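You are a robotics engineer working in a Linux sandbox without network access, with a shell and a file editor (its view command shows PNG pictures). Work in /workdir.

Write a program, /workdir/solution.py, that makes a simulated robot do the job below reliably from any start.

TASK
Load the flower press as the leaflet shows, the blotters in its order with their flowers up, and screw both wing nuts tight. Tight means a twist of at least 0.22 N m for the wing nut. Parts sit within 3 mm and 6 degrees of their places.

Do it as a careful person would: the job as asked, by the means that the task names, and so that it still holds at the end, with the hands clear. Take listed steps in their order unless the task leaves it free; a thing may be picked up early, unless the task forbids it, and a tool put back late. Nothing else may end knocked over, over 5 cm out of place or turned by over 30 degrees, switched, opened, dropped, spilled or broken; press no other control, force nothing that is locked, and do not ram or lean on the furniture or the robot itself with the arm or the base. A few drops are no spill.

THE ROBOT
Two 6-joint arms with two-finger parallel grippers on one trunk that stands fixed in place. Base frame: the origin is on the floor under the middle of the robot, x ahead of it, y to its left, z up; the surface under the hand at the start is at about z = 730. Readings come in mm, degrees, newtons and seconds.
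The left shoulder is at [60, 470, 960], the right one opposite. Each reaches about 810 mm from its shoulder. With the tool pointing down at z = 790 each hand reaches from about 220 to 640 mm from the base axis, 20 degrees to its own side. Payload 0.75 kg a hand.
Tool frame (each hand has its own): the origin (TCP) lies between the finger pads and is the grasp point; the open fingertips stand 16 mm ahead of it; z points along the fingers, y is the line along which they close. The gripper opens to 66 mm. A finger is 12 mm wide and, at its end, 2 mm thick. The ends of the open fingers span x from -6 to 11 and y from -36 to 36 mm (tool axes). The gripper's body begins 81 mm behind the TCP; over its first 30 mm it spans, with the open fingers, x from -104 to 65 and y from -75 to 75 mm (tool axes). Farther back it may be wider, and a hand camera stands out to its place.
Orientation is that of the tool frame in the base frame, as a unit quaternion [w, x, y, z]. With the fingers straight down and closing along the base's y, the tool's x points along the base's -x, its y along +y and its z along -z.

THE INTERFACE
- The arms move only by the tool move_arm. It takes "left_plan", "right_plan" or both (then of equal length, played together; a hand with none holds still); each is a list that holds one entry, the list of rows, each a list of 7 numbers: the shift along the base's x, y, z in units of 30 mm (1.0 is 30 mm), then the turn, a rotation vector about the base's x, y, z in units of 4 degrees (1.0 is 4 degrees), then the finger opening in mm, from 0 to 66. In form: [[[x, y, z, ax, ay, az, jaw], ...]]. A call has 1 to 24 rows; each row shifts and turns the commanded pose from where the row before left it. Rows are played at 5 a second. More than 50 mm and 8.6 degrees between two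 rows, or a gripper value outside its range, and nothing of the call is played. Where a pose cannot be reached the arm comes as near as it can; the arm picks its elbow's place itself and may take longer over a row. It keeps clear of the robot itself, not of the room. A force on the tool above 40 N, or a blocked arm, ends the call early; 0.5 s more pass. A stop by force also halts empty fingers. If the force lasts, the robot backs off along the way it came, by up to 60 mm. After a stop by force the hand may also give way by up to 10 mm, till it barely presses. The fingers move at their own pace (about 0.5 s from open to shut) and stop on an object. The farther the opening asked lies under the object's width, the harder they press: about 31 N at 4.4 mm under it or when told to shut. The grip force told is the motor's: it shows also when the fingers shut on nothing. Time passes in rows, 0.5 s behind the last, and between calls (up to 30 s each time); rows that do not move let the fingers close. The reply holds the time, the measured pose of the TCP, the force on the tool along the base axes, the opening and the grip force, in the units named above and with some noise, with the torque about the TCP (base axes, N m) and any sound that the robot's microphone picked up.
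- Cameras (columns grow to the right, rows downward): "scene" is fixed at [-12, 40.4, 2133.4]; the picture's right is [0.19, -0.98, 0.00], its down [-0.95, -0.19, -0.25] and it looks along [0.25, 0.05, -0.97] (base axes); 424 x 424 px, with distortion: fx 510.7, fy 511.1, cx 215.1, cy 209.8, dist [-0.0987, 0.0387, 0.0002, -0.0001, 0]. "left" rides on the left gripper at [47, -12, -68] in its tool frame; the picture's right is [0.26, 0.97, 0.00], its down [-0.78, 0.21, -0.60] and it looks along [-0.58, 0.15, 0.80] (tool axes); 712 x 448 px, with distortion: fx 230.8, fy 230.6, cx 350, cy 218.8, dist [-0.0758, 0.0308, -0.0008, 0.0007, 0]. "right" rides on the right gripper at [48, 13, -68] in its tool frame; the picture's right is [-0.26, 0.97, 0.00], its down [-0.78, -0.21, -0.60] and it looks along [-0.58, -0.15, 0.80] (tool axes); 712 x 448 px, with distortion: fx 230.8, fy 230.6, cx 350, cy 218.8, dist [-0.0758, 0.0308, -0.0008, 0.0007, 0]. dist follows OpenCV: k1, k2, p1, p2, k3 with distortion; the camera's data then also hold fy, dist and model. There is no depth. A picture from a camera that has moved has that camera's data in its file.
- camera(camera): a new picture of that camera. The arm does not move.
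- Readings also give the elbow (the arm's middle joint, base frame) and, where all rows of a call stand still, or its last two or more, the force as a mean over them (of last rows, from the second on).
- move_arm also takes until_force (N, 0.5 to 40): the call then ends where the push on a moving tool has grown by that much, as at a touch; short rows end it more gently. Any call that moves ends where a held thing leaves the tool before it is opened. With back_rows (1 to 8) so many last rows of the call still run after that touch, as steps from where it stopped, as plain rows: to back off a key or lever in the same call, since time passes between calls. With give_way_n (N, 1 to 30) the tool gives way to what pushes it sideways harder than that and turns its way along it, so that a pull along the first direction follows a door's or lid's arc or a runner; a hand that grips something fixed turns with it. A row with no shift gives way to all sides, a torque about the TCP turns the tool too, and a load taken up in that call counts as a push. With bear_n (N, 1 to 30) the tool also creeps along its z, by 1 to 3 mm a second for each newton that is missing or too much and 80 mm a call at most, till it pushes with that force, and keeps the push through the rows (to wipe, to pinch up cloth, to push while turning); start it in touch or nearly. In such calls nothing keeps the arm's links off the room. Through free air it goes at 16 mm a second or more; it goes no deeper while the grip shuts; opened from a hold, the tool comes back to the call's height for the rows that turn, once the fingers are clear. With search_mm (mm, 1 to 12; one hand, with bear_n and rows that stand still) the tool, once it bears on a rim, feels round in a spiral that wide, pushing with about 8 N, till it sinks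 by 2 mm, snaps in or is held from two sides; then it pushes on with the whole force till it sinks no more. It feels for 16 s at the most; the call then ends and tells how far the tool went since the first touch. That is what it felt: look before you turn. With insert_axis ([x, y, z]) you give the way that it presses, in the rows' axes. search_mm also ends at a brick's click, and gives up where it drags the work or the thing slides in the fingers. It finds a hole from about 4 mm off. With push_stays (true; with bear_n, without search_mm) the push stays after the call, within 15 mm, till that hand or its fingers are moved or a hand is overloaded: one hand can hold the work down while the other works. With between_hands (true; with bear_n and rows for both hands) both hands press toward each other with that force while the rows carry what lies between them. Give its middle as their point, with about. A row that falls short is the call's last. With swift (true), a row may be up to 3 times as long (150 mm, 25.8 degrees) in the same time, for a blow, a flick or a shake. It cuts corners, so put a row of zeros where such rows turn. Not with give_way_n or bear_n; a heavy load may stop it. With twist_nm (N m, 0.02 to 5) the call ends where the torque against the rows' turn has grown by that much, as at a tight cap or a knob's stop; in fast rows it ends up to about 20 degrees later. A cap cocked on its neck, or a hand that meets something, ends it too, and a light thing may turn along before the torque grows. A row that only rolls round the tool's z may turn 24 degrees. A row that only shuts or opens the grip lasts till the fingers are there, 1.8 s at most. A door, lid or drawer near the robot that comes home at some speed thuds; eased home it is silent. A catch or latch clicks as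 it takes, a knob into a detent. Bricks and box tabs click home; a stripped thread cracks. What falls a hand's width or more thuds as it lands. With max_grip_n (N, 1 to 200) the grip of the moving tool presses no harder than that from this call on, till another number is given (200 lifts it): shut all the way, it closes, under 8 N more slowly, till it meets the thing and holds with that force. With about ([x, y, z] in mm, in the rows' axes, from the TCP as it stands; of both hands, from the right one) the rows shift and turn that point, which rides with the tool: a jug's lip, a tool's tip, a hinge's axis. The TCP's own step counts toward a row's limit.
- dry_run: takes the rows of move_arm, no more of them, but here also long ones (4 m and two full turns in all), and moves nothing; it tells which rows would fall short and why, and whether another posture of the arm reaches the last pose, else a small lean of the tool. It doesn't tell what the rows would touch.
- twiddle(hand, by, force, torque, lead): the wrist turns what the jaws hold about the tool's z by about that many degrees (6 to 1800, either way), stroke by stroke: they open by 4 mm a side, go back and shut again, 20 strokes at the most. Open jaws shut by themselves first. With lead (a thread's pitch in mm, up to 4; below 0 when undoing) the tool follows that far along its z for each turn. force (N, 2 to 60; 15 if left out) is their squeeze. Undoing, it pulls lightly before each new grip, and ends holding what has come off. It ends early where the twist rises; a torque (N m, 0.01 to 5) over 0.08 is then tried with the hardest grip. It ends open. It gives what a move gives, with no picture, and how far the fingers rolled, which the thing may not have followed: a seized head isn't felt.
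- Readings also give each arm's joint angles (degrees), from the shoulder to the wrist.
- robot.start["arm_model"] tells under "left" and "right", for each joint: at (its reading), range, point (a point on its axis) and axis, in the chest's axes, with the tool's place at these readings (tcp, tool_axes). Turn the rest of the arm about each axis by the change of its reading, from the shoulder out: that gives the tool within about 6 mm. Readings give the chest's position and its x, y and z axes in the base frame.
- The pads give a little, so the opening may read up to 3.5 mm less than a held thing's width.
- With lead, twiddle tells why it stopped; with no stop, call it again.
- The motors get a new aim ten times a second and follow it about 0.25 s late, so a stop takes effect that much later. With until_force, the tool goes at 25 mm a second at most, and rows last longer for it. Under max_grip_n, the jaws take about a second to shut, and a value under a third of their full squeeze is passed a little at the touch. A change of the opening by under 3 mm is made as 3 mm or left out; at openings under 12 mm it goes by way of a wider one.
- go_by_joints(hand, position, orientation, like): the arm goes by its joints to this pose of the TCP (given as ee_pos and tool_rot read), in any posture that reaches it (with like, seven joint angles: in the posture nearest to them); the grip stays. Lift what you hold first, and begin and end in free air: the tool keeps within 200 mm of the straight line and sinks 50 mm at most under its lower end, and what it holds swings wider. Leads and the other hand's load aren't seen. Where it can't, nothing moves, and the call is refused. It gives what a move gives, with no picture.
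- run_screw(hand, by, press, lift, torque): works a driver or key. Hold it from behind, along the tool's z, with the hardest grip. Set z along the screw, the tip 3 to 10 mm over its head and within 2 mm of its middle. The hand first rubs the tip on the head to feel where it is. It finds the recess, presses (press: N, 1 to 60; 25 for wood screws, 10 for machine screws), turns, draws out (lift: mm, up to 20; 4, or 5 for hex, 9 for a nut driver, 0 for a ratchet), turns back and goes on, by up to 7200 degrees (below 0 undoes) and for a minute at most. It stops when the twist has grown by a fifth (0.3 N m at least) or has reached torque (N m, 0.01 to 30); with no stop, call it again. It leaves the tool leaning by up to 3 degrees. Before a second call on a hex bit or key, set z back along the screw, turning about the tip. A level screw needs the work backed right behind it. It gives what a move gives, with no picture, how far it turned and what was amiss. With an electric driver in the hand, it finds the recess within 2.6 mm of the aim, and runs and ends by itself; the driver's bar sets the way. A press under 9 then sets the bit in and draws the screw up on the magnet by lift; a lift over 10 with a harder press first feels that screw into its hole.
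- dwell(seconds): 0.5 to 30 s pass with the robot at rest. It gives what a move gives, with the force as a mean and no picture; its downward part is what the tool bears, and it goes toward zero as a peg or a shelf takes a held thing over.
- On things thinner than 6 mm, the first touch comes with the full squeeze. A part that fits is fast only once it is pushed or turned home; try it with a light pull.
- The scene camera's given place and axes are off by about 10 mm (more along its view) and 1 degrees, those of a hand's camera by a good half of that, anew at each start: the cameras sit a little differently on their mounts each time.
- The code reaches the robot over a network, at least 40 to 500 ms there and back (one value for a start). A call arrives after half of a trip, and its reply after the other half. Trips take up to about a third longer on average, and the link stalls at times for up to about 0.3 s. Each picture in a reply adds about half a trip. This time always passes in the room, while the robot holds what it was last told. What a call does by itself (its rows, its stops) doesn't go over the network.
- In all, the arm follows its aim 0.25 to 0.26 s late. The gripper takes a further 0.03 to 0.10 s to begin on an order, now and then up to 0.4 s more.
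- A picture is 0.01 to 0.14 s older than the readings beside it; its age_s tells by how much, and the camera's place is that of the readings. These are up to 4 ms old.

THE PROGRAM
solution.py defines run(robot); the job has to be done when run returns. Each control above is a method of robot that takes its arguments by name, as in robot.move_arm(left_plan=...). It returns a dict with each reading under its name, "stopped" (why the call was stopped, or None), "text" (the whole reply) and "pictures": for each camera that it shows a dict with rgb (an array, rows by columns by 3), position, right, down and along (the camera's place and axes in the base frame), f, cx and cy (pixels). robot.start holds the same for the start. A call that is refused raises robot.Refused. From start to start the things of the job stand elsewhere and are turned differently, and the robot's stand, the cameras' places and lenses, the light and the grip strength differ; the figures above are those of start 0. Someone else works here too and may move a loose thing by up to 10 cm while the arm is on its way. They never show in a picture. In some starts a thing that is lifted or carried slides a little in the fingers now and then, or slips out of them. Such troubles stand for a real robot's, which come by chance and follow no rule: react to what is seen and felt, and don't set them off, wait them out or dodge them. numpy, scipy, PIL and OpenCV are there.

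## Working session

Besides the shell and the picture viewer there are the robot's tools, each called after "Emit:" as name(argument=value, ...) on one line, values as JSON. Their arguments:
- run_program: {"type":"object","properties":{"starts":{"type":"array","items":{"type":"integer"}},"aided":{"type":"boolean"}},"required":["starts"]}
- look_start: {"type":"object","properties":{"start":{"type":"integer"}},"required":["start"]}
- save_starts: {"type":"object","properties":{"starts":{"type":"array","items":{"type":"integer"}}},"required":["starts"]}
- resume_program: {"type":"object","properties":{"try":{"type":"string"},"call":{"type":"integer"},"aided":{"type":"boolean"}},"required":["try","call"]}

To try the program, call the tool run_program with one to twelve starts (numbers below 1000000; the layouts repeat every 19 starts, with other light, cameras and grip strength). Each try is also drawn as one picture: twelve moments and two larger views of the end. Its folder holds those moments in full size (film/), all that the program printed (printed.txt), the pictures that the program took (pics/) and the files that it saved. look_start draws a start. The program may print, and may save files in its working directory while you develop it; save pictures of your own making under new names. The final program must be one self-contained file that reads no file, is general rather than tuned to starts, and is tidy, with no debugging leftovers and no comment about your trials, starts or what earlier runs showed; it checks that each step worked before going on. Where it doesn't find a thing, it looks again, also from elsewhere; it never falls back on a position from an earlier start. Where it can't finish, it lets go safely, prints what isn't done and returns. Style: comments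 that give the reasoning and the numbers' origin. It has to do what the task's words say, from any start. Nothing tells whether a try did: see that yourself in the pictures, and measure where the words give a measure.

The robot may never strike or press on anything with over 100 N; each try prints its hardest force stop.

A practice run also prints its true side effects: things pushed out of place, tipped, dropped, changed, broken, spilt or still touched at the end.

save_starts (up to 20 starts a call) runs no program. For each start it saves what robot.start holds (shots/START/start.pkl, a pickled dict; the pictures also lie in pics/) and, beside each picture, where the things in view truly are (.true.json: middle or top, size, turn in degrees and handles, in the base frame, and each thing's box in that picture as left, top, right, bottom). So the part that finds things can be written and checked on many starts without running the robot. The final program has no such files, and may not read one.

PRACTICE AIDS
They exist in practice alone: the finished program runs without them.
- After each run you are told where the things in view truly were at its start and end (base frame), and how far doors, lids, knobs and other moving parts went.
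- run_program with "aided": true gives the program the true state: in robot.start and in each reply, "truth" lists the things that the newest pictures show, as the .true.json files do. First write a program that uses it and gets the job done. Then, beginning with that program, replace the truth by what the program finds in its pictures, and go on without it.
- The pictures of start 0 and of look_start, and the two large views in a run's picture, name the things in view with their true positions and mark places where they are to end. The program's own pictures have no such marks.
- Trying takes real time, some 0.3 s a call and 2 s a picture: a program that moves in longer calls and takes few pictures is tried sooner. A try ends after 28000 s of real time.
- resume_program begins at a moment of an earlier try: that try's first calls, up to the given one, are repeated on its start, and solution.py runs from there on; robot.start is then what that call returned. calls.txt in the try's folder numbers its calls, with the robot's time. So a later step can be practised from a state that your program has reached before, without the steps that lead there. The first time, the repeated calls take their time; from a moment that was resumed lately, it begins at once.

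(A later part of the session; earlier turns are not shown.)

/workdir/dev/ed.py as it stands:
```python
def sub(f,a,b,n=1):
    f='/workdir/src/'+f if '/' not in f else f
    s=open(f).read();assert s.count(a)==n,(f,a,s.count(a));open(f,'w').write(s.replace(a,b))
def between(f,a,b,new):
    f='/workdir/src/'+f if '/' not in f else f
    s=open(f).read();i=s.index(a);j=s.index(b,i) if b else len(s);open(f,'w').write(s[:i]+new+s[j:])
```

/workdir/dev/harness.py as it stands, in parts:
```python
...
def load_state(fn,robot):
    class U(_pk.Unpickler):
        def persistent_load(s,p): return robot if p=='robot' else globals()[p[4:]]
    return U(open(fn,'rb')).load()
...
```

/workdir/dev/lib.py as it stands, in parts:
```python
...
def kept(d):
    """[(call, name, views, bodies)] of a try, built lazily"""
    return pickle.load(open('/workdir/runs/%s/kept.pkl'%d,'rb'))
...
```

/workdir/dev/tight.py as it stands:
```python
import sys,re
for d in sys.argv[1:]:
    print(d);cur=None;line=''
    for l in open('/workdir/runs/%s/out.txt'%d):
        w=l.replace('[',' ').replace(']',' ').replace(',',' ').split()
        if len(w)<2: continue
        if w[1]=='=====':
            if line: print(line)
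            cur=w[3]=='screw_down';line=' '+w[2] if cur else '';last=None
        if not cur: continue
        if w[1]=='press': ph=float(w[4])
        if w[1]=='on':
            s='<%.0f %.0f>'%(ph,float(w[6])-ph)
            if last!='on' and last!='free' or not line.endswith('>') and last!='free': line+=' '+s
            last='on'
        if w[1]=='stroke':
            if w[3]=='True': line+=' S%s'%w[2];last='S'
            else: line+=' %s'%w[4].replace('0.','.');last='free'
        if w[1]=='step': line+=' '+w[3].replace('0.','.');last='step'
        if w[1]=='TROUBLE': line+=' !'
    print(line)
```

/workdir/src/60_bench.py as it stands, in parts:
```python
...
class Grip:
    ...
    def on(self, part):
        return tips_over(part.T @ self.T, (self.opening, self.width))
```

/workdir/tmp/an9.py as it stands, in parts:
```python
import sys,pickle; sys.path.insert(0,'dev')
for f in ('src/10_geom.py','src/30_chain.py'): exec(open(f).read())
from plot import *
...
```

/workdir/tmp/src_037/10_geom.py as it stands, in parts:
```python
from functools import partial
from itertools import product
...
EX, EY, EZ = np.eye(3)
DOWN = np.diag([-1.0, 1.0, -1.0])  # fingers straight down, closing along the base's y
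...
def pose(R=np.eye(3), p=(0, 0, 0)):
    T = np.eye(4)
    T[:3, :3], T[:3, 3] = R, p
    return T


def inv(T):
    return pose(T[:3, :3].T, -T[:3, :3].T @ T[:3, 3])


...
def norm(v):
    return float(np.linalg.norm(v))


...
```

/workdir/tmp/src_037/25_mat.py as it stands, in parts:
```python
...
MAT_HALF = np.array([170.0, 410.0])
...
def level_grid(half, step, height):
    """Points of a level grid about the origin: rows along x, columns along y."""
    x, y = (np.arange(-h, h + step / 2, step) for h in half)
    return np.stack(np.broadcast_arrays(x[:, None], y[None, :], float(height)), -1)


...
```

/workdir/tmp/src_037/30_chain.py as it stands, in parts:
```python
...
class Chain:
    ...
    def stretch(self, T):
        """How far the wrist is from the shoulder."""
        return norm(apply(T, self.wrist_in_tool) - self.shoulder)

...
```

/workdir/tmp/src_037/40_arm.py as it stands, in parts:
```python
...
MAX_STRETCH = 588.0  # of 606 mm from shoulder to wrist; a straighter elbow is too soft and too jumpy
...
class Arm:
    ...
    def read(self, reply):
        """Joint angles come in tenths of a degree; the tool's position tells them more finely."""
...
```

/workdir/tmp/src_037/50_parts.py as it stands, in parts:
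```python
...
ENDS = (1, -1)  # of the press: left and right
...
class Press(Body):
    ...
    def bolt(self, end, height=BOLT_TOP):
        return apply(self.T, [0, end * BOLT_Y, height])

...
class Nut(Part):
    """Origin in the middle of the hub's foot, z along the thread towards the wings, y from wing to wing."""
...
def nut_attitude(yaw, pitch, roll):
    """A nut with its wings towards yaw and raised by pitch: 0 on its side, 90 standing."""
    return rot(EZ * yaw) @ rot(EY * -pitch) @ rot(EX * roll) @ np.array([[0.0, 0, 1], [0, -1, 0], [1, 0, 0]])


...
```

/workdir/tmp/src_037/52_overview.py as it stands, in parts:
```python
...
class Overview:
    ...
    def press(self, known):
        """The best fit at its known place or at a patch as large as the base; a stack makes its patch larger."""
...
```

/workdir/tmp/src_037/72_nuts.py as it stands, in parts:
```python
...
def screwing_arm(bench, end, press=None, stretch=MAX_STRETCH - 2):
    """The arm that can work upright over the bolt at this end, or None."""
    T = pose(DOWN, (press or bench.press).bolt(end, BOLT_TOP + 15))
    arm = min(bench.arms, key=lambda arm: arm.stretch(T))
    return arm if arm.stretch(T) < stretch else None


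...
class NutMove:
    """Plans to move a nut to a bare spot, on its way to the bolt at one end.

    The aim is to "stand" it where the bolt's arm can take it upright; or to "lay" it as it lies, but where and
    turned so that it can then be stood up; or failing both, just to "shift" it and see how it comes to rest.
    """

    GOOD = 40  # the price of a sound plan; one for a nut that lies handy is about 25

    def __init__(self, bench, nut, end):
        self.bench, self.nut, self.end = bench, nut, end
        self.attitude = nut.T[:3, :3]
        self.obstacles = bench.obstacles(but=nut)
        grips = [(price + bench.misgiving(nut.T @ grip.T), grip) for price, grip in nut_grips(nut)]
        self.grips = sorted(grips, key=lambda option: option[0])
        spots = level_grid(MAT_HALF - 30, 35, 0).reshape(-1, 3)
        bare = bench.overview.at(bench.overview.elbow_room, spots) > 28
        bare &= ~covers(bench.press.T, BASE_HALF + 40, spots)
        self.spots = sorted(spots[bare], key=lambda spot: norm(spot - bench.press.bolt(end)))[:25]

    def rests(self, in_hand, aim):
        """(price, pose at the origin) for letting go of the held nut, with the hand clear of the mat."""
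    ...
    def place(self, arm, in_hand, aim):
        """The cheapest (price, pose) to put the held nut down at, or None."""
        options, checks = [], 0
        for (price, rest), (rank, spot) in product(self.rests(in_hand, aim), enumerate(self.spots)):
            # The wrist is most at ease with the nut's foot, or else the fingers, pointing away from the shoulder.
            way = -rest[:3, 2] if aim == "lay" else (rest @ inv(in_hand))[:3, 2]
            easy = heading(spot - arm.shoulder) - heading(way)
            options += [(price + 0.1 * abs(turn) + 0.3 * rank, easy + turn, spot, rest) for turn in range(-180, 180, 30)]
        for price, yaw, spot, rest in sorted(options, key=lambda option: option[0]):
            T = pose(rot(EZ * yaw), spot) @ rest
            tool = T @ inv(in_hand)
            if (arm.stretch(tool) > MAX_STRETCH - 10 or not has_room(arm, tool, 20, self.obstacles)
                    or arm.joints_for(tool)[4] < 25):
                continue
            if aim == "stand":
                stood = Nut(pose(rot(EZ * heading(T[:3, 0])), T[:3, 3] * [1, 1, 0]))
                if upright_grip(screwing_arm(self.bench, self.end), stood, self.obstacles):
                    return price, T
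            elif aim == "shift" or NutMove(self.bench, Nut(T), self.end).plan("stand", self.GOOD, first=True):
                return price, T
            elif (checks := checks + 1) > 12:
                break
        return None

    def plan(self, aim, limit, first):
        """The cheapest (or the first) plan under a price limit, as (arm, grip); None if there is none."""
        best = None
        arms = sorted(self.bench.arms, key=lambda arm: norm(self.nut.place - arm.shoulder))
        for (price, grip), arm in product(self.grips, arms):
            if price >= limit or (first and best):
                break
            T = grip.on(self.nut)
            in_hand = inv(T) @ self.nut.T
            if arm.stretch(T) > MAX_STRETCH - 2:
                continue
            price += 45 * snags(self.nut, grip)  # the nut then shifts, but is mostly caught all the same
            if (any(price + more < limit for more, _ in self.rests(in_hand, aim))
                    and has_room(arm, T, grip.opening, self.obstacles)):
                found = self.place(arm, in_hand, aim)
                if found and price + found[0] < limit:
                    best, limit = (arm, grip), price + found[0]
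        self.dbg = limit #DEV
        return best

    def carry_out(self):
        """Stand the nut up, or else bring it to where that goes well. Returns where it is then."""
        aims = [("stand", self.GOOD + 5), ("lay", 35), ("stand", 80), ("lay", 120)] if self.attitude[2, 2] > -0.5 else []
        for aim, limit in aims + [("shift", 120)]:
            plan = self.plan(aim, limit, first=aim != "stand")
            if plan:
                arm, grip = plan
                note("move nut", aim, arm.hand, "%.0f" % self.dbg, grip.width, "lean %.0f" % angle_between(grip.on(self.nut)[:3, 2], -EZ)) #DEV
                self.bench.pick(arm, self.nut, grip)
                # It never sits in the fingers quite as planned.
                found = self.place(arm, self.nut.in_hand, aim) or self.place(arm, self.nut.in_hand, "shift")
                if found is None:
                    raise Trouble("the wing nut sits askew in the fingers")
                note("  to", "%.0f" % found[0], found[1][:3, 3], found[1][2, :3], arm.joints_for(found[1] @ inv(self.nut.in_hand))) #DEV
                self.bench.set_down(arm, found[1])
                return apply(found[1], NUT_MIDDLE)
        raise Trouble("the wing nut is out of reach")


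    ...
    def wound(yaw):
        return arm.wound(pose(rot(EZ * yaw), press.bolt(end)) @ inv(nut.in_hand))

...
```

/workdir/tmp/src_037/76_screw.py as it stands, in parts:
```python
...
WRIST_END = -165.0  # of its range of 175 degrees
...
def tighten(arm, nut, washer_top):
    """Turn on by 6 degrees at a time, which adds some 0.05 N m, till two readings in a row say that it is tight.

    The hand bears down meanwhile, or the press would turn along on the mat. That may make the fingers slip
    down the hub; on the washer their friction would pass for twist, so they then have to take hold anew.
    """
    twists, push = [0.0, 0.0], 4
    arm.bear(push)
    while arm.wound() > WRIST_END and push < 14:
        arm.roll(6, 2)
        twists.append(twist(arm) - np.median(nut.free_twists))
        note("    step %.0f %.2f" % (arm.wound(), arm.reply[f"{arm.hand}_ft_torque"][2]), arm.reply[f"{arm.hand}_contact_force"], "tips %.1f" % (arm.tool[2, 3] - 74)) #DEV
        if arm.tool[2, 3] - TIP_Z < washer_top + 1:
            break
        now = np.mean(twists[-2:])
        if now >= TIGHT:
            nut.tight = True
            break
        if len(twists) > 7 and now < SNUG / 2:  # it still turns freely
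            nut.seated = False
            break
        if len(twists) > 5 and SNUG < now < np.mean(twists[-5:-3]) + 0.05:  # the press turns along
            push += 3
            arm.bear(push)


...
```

```bash
cd /workdir; python3 - <<'EOF'
exec(open('/workdir/dev/ed.py').read())
sub('10_geom.py','from functools import partial','import time\nfrom functools import partial')
sub('72_nuts.py','''    GOOD = 40  # the price of a sound plan; one for a nut that lies handy is about 25

    def __init__(self, bench, nut, end):
        self.bench, self.nut, self.end = bench, nut, end
''','''    GOOD = 40  # the price of a sound plan; one for a nut that lies handy is about 25
    PATIENCE = 40  # seconds of computing for one aim: there are millions of grips, spots and turns to try

    def __init__(self, bench, nut, end, deadline=None):
        self.bench, self.nut, self.end, self.deadline = bench, nut, end, deadline
''')
sub('72_nuts.py','''        self.spots = sorted(spots[bare], key=lambda spot: norm(spot - bench.press.bolt(end)))[:25]
''','''        self.spots = np.array(sorted(spots[bare], key=lambda spot: norm(spot - bench.press.bolt(end))))
        self.stretches = {arm: np.array([arm.stretch(pose(DOWN, spot + 20 * EZ)) for spot in self.spots])
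                          for arm in bench.arms}
        self.next_moves = {}  # whether the nut can be stood up from a pose that it may be laid in

    def in_time(self, renew=False):
        if renew:
            self.deadline = time.process_time() + self.PATIENCE
        return time.process_time() < self.deadline

    def spots_for(self, arm, aim):
        """The spots nearest the bolt that this arm reaches, leaning a little, and the bolt's arm upright."""
        near = self.stretches[arm] < MAX_STRETCH + 40
        if aim == "stand":
            near &= self.stretches[screwing_arm(self.bench, self.end)] < MAX_STRETCH
        return self.spots[near][:25]

    def leads_on(self, T):
        """Whether there is a sound plan to stand the nut up once it is laid in this pose."""
        key = T.round(2).tobytes()
        if key not in self.next_moves:
            deadline = min(self.deadline, time.process_time() + self.PATIENCE / 5)
            self.next_moves[key] = NutMove(self.bench, Nut(T), self.end, deadline).plan("stand", self.GOOD, first=True)
        return self.next_moves[key]
''')
sub('72_nuts.py','product(self.rests(in_hand, aim), enumerate(self.spots)):','product(self.rests(in_hand, aim), enumerate(self.spots_for(arm, aim))):')
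sub('72_nuts.py','''            elif aim == "shift" or NutMove(self.bench, Nut(T), self.end).plan("stand", self.GOOD, first=True):
                return price, T
            elif (checks := checks + 1) > 12:
                break
''','''            elif aim == "shift" or self.leads_on(T):
                return price, T
            elif not self.in_time():
                break
''')
sub('72_nuts.py','        options, checks = [], 0\n','        options = []\n')
sub('72_nuts.py','if price >= limit or (first and best):','if price >= limit or (first and best) or not self.in_time():')
sub('72_nuts.py','''            plan = self.plan(aim, limit, first=aim != "stand")
''','''            self.in_time(renew=True)
            plan = self.plan(aim, limit, first=aim != "stand")
''')
sub('72_nuts.py','''                # It never sits in the fingers quite as planned.
''','''                # It never sits in the fingers quite as planned.
                self.in_time(renew=True)
''')
sub('76_screw.py','''    while arm.wound() > WRIST_END and push < 14:
        arm.roll(6, 2)
''','''    for _ in range(60):
        if arm.wound() <= WRIST_END or push >= 14:
            break
        arm.roll(6, 2)
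''')
EOF
cat > tmp/hang.py <<'EOF'
exec(open('/workdir/dev/lib.py').read())
def go(b,nut,end,label):
    t=time.time();m=NutMove(b,nut,end);out=[]
    for aim,limit in [("stand",45),("lay",35),("stand",80),("lay",120),("shift",120)]:
        t=time.time();m.in_time(renew=True);p=m.plan(aim,limit,first=aim!="stand");out.append('%s%d:%.0fs'%(aim,limit,time.time()-t))
        if p:
            f=m.place(p[0],inv(p[1].on(nut))@nut.T,aim) if (m.in_time(renew=True)) else None
            print(label,out,p[0].hand,'%.0f'%m.dbg,f[1][:3,3].round(),len(m.next_moves),flush=True);return f[1],aim
    print(label,out,'NONE',flush=True);return None,None
if sys.argv[1]=='a':
    b=load_state('/workdir/runs/037_start201/s13.pkl',None)
    b.overview.elbow_room=b.overview.elbow_room.astype(np.float32)
    b.nut_places=[]
    for P,yaw,roll,end in (([109.2,118.25,7.0],-133.4,14.5,-1),([136.3,-22.2,6.85],-68.3,-16,1),([136.3,-22.2,6.85],-68.3,-16,-1)):
        nut=Nut(pose(nut_attitude(yaw,0,roll),P))
        for k in range(3):
            T,aim=go(b,nut,end,'201')
            if aim in('stand',None): break
            nut=Nut(T)
else:
    for d in sys.argv[2:]:
        K=kept(d);L=open('/workdir/runs/%s/out.txt'%d).read().split('\n')
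        for l in L:
            if 'move nut' in l and ' lay ' in l:
                n=int(l.split()[0]);e=[e for e in K if e[0]==n and e[1]=='nut'][0]
                s13=[int(x.split()[0]) for x in L if '===== 13' in x][0]
                b=load_state('/workdir/runs/%s/s%d.pkl'%(d,12 if n<s13 else 13),None)
                b.overview.elbow_room=b.overview.elbow_room.astype(np.float32)
                nut=Nut(e[3][0][2]);b.nut_places=[p for p in b.nut_places if norm(p-nut.place)>30]
                end=min((end for end in ENDS if end not in b.nuts),key=lambda end:norm(nut.place-b.press.bolt(end)))
                go(b,nut,end,d+' '+l)
EOF
(timeout 420 python3 tmp/hang.py b 037_start202 037_start195 037_start116 037_start198 037_start194 037_start193 > tmp/hb.txt 2>&1 &) ; timeout 420 python3 tmp/hang.py a; sleep 5; cat tmp/hb.txt
```

```text
201 ['stand45:4s', 'lay35:42s', 'stand80:6s', 'lay120:41s', 'shift120:0s'] left 1 [70. 75.  7.] 13
201 ['stand45:5s', 'lay35:40s', 'stand80:4s', 'lay120:40s', 'shift120:0s'] left 1 [70. 75.  7.] 17
201 ['stand45:2s', 'lay35:40s', 'stand80:5s', 'lay120:41s', 'shift120:0s'] left 1 [70. 75.  7.] 17
201 ['stand45:0s', 'lay35:0s', 'stand80:1s', 'lay120:3s'] left 87 [-35. 145.   7.] 1
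201 ['stand45:1s'] left 20 [-35. 110.   0.] 0
201 ['stand45:0s', 'lay35:0s', 'stand80:1s', 'lay120:41s', 'shift120:0s'] left 89 [70. 75.  7.] 8
201 ['stand45:1s', 'lay35:40s', 'stand80:3s', 'lay120:41s', 'shift120:0s'] left 11 [-35. 110.   7.] 17
037_start202 470 move nut lay left 93 9.5 lean 44 ['stand45:1s', 'lay35:1s', 'stand80:2s', 'lay120:5s'] left 90 [-70.  40.   7.] 1
037_start202 501 move nut lay left 1 9.5 lean 10 ['stand45:12s', 'lay35:4s'] left 0 [-70. -65.   7.] 1
037_start202 648 move nut lay right 18 8.7 lean 34 ['stand45:1s', 'lay35:3s'] right 18 [-70. -65.   7.] 1
037_start202 678 move nut lay right 16 8.7 lean 25 ['stand45:2s', 'lay35:3s'] right 15 [-70. -65.   7.] 1
037_start195 431 move nut lay right 24 9.5 lean 13 ['stand45:1s', 'lay35:2s'] right 24 [ -70. -100.    7.] 1
037_start195 532 move nut lay right 5 9.5 lean 18 ['stand45:2s', 'lay35:3s'] right 1 [-70.   5.   8.] 1
037_start116 417 move nut lay right 14 8.7 lean 36 ['stand45:2s', 'lay35:4s'] right 14 [-70. -65.   7.] 1
037_start116 513 move nut lay right 9 9.5 lean 27 ['stand45:2s', 'lay35:4s'] right 9 [  35. -170.    7.] 1
037_start198 662 move nut lay right 24 9.5 lean 13 ['stand45:2s', 'lay35:4s'] right 24 [  35. -170.    7.] 1
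037_start194 410 move nut lay left 10 8.7 lean 3 ['stand45:2s', 'lay35:4s'] left 10 [-70.  75.   7.] 1
037_start193 393 move nut lay left 1 9.5 lean 17 ['stand45:2s', 'lay35:4s'] left 1 [ 35. 145.   7.] 1
```

```bash
cd /workdir; cat > tmp/why.py <<'EOF'
exec(open('/workdir/dev/lib.py').read())
b=load_state('/workdir/runs/037_start201/s13.pkl',None)
b.overview.elbow_room=b.overview.elbow_room.astype(np.float32)
b.nut_places=[]
nut=Nut(pose(nut_attitude(-133.4,0,14.5),[109.2,118.25,7.0]))
m=NutMove(b,nut,-1);L,R=b.arms
print('press',b.press.place,'shoulders',L.shoulder,R.shoulder,screwing_arm(b,-1).hand)
print(m.spots_for(L,'stand'));print(m.spots_for(L,'shift')[:,:2].tolist())
for y in range(215,-246,-35):
    row=''
    for x in range(-140,141,35):
        s=np.array([x,y,0.]);T=pose(DOWN,s+20*EZ)
        ok=any(norm(s-p)<1 for p in m.spots)
        row+=' %s%3d/%3d'%(' ' if ok else '#',L.stretch(T),R.stretch(T))
    print('%4d'%y,row)
EOF
python3 tmp/why.py
```

```text
press [-29.25 -53.4    0.03] shoulders [-421.25  389.99  220.43] [-419.47 -547.3   221.4 ] right
[]
[[70.0, 5.0], [70.0, 40.0], [70.0, 75.0], [-35.0, 110.0], [0.0, 110.0], [-70.0, 110.0], [35.0, 110.0], [-35.0, 145.0], [0.0, 145.0], [-70.0, 145.0], [35.0, 145.0], [-35.0, 180.0], [0.0, 180.0], [-70.0, 180.0], [35.0, 180.0], [-105.0, 180.0], [70.0, 180.0], [105.0, 180.0], [-35.0, 285.0], [0.0, 285.0], [-70.0, 285.0], [35.0, 285.0], [-105.0, 285.0], [70.0, 285.0], [105.0, 285.0]]
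 215  #331/811 #361/824 #392/838 #424/853 #456/870 #488/887 #521/905 #554/925 #587/945
 180  #350/779  379/792  409/806  439/822  470/839  502/857  534/876  566/896 #599/917
 145  #372/746 #400/760  428/775  457/791  487/809  517/828 #548/847 #580/868 #612/890
 110  #396/714 #422/728  449/744  477/761  505/779  535/799 #565/819 #596/840 #627/863
  75  #422/682 #446/697 #471/713 #498/731 #525/750 #554/770  583/791 #613/813 #643/836
  40  #448/650 #471/666 #495/683 #521/702 #547/721 #575/742  603/764  632/787 #661/811
   5  #476/619 #498/635 #521/653 #545/673 #570/693 #596/715  624/738  652/761 #680/786
 -30  #505/588 #525/605 #547/624 #570/644 #594/666 #620/688  646/712 #673/736 #700/762
 -65  #534/557 #554/575 #574/595 #596/616 #620/639 #644/662  669/687 #695/712 #722/738
-100  #564/527 #583/546 #602/567 #623/589 #646/613 #669/637  693/663  719/689 #745/716
-135  #595/498 #612/518 #631/540 #651/563 #673/588 #695/613  718/640  743/667 #768/695
-170  #626/469 #643/491 #660/514 #680/538 #700/564 #722/590  744/618  768/646 #792/674
-205  #658/441 #673/464 #690/489 #709/514  728/541 #749/569 #771/597 #794/626 #817/655
-240  #689/415 #704/439 #721/465 #738/492 #757/520 #777/548 #798/578 #820/607 #843/638
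```

```bash
cd /workdir; python3 - <<'EOF'
exec(open('/workdir/dev/ed.py').read())
sub('72_nuts.py','level_grid(MAT_HALF - 30, 35, 0)','level_grid(MAT_HALF - 40, 32.5, 0)')
between('72_nuts.py','    def spots_for(','    def leads_on(','''    def spots_for(self, arm, aim):
        """Spots near the bolt that this arm reaches, leaning a little; first those that the bolt's arm reaches too.

        A standing nut is of use only where that arm can be upright.
        """
        near = self.stretches[arm] < MAX_STRETCH + 40
        beyond = self.stretches[screwing_arm(self.bench, self.end)] - MAX_STRETCH
        if aim == "stand":
            return self.spots[near & (beyond < 0)][:25]
        return np.vstack([self.spots[near & (beyond < 40)][:20], self.spots[near & (beyond >= 40)]])[:25]

''')
EOF
sed -i 's/for k in range(3):/for k in range(4):/' tmp/hang.py
(timeout 300 python3 tmp/hang.py b 037_start202 037_start195 037_start116 037_start198 037_start194 037_start193 037_start205 033_start106 030_start68 > tmp/hb.txt 2>&1 &) ; timeout 300 python3 tmp/hang.py a; sleep 45; cat tmp/hb.txt; python3 dev/tight.py 037_start{116,191,193,194,195,197,198,199,200,202,205} | cut -c1-150
```

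```text
201 ['stand45:2s'] left 31 [-130.  -78.    2.] 0
201 ['stand45:0s', 'lay35:0s', 'stand80:1s', 'lay120:3s'] left 89 [-32. 118.   7.] 1
201 ['stand45:1s'] left 12 [-32. 118.   1.] 0
201 ['stand45:1s', 'lay35:0s', 'stand80:1s', 'lay120:5s'] left 90 [-32. 150.   7.] 1
201 ['stand45:2s'] left 20 [-130.  -78.    0.] 0
037_start202 470 move nut lay left 93 9.5 lean 44 ['stand45:1s', 'lay35:1s', 'stand80:2s', 'lay120:13s'] left 90 [-98.  20.   7.] 2
037_start202 501 move nut lay left 1 9.5 lean 10 ['stand45:7s', 'lay35:2s'] left 0 [-65. -78.   7.] 1
037_start202 648 move nut lay right 18 8.7 lean 34 ['stand45:1s', 'lay35:2s'] right 17 [-65. -78.   7.] 1
037_start202 678 move nut lay right 16 8.7 lean 25 ['stand45:2s', 'lay35:2s'] right 15 [-65. -45.   7.] 1
037_start195 431 move nut lay right 24 9.5 lean 13 ['stand45:1s', 'lay35:2s'] right 23 [-65. -78.   7.] 1
037_start195 532 move nut lay right 5 9.5 lean 18 ['stand45:1s', 'lay35:2s'] right 1 [-65. -12.   8.] 1
037_start116 417 move nut lay right 14 8.7 lean 36 ['stand45:1s', 'lay35:2s'] right 14 [-65. -78.   7.] 1
037_start116 513 move nut lay right 9 9.5 lean 27 ['stand45:1s', 'lay35:2s'] right 9 [  32. -175.    7.] 1
037_start198 662 move nut lay right 24 9.5 lean 13 ['stand45:1s', 'lay35:3s'] right 23 [-65. -78.   7.] 1
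037_start116
 14 <0 155> .08 -.01 .08 .08 .06 .08 .03 .07 .01 .04 S73 <2 80>
 15 <2 -116> .05 .04 .05 .06 .07 .05 .07 .04 .04 .0 S70 <-2 -177>
 16 <-2 -177> .13 .12 .17 .19 .23 .28 .28 .33 .41 <-2 136>
 17 <-3 81> .11 .18 .15 .27 .28 .37 .39 <-4 52>

037_start191
 14 <-2 156> .04 .06 .08 .09 .1 .02 .03 .06 .12 .03 S58 <-2 104>
 15 <-2 -103> .04 .03 .02 .05 .06 .05 .07 .02 .05 .07 S66 <-4 -155>
 16 <-4 -155> .17 .25 .26 .30 .37 .41 <-4 176>
 17 <-4 104> .20 .24 .26 .26 .37 .44 <-6 75>

037_start193
 14 <-0 157> .02 .04 .06 .03 .03 .0 .02 .05 .02 .03 S60 <1 108>
 15 <1 72> .05 .06 .06 .05 .03 .06 .04 .04 .04 .02 S55 <0 18>
 16 <0 18> ! <-0 10> .26 .24 .27 .35 .39 <-3 -11>
 17 <-3 109> .10 .12 .18 .21 .31 .34 .35 .41 <-4 68>

037_start194
 14 <-0 156> .03 .04 .04 .06 .06 .08 .01 .03 .04 .02 S54 <0 108>
 15 <-0 71> .07 .02 .04 .07 .07 .04 .06 .06 .06 .04 S53 <-2 24>
 16 <-2 25> .14 .15 .18 .22 .29 .34 .35 .21 .30 .33 .43 <-6 -16>
 17 <-6 108> .10 .14 .15 .19 .24 .21 .27 .28 .35 .43 <-10 66>

037_start195
 14 <-2 162> .03 .03 .02 .0 .04 .02 .01 .01 .01 .0 S73 <-2 96>
 15 <-2 68> .03 .04 .02 .04 .06 .02 .05 .06 .04 .06 S73 <-4 -0>
 16 <-4 0> .17 .20 .21 .26 .26 .33 .39 <-6 -35>
 17 <-6 96> .14 .11 .16 .21 .27 .31 .37 .34 <-8 56>

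037_start197
 14 <-0 164> .03 -.01 .02 .03 .04 .04 .02 .08 .02 .04 S71 <1 105>
 15 <1 68> .05 .04 .05 .04 .0 .08 .03 .07 .04 .07 S74 <0 3>
 16 <0 3> .15 .14 .18 .20 .24 .26 .32 .37 .42 <-0 -38>
 17 <-0 104> .09 .13 .16 .21 .21 .24 .26 .34 .39 <-2 60>

037_start198
 14 <-5 164> .05 .06 .03 .05 .05 .07 .07 .06 .04 .07 S89 <-5 83>
 15 <-5 73> .04 .0 .02 .04 .05 .02 .03 .04 .07 .04 S73 <-4 10>
 16 <-4 10> .07 .17 .21 .22 .21 .26 .31 .34 .35 .36 .49 <-7 -36>
 17 <-7 84> .11 .15 .21 .21 .29 .34 .37 .42 <-10 44>

037_start199
 14 <-2 156> .05 .01 .05 .07 .02 .04 .11 .01 .06 .11 S59 <-3 106>
 15 <-4 72> .06 .03 .05 .05 .06 .04 .07 .07 .05 .04 S58 <-4 21>
 16 <-4 21> .08 .18 .24 .24 .28 .33 .38 .41 <-5 -13>
 17 <-5 107> .15 .19 .24 .28 .33 .36 .41 <-7 73>

037_start200
 14 <-1 156> .04 .07 .06 .03 .06 .08 .05 .06 .06 .05 S82 <-0 78>
 15 <-0 72> .06 .03 .02 .05 .03 .04 .04 .02 .03 .03 S79 <-2 3>
 16 <-2 2> .13 .13 .23 .25 .28 .31 .38 .41 <-3 -36>
 17 <-4 80> .18 .21 .27 .31 .35 .37 .42 <-6 46>

037_start202
 14 <-0 157> .03 .04 .04 .02 .05 .02 .04 .09 .07 .06 S79 <-1 87>
 15 <-1 -108> .01 .02 .07 .01 .04 .05 .03 .03 .03 .05 S74 <-3 183>
 16 <-3 -177> .11 .13 .17 .28 .28 .34 .37 <-4 148>
 17 <-4 88> .12 .10 .22 .22 .31 .32 .35 .40 <-6 50>

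037_start205
 14 <-32 201> .01 .06 .05 .05 .08 .03 .07 .02 .04 .06 S87 <-34 133>
 15 <-34 181> .08 .04 .04 .05 .05 .06 .07 .03 .04 .03 S70 <-33 124>
 16 <-33 125> .13 .09 .17 .20 .26 .27 .37 .36 .46 <-33 77>
 17 <-33 133> .13 .16 .18 .17 .22 .27 .31 .38 .42 <-34 88>
```

```bash
cd /workdir; cat build.sh; ls -la src; wc -l src/*; ps aux | grep python | head
```

```text
#!/bin/bash
# build.sh            : final solution.py (src without #DEV lines)
# build.sh dev files  : src + harness + dev files
cd /workdir
if [ $# -eq 0 ]; then cat src/*.py | grep -v '#DEV' > solution.py; else cat src/*.py dev/harness.py "$@" > solution.py; fi
python3 -m py_compile solution.py && wc -l solution.py
total 152
drwxr-xr-x  2 agent agent  4096 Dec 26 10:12 .
drwxr-xr-x 10 agent agent  4096 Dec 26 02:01 ..
-rw-r--r--  1 agent agent  2748 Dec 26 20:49 10_geom.py
-rw-r--r--  1 agent agent 15352 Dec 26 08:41 20_vision.py
-rw-r--r--  1 agent agent  4426 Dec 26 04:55 25_mat.py
-rw-r--r--  1 agent agent  3344 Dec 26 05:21 30_chain.py
-rw-r--r--  1 agent agent  5176 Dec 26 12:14 35_calib.py
-rw-r--r--  1 agent agent 14345 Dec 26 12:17 40_arm.py
-rw-r--r--  1 agent agent  3995 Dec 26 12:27 45_room.py
-rw-r--r--  1 agent agent 10228 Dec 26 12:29 50_parts.py
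-rw-r--r--  1 agent agent  7058 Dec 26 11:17 52_overview.py
-rw-r--r--  1 agent agent  3287 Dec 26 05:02 55_leaflet.py
-rw-r--r--  1 agent agent 14258 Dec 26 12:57 60_bench.py
-rw-r--r--  1 agent agent  8632 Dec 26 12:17 70_stack.py
-rw-r--r--  1 agent agent 14309 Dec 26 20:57 72_nuts.py
-rw-r--r--  1 agent agent  3661 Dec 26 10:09 74_press.py
-rw-r--r--  1 agent agent  5684 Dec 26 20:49 76_screw.py
-rw-r--r--  1 agent agent  1657 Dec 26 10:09 90_run.py
   107 src/10_geom.py
   321 src/20_vision.py
    95 src/25_mat.py
    60 src/30_chain.py
   101 src/35_calib.py
   287 src/40_arm.py
    79 src/45_room.py
   232 src/50_parts.py
   117 src/52_overview.py
    57 src/55_leaflet.py
   298 src/60_bench.py
   180 src/70_stack.py
   258 src/72_nuts.py
    75 src/74_press.py
   119 src/76_screw.py
    32 src/90_run.py
  2418 total
agent    10826  0.0  0.0   4320  2616 ?        S    20:58   0:00 grep python
```

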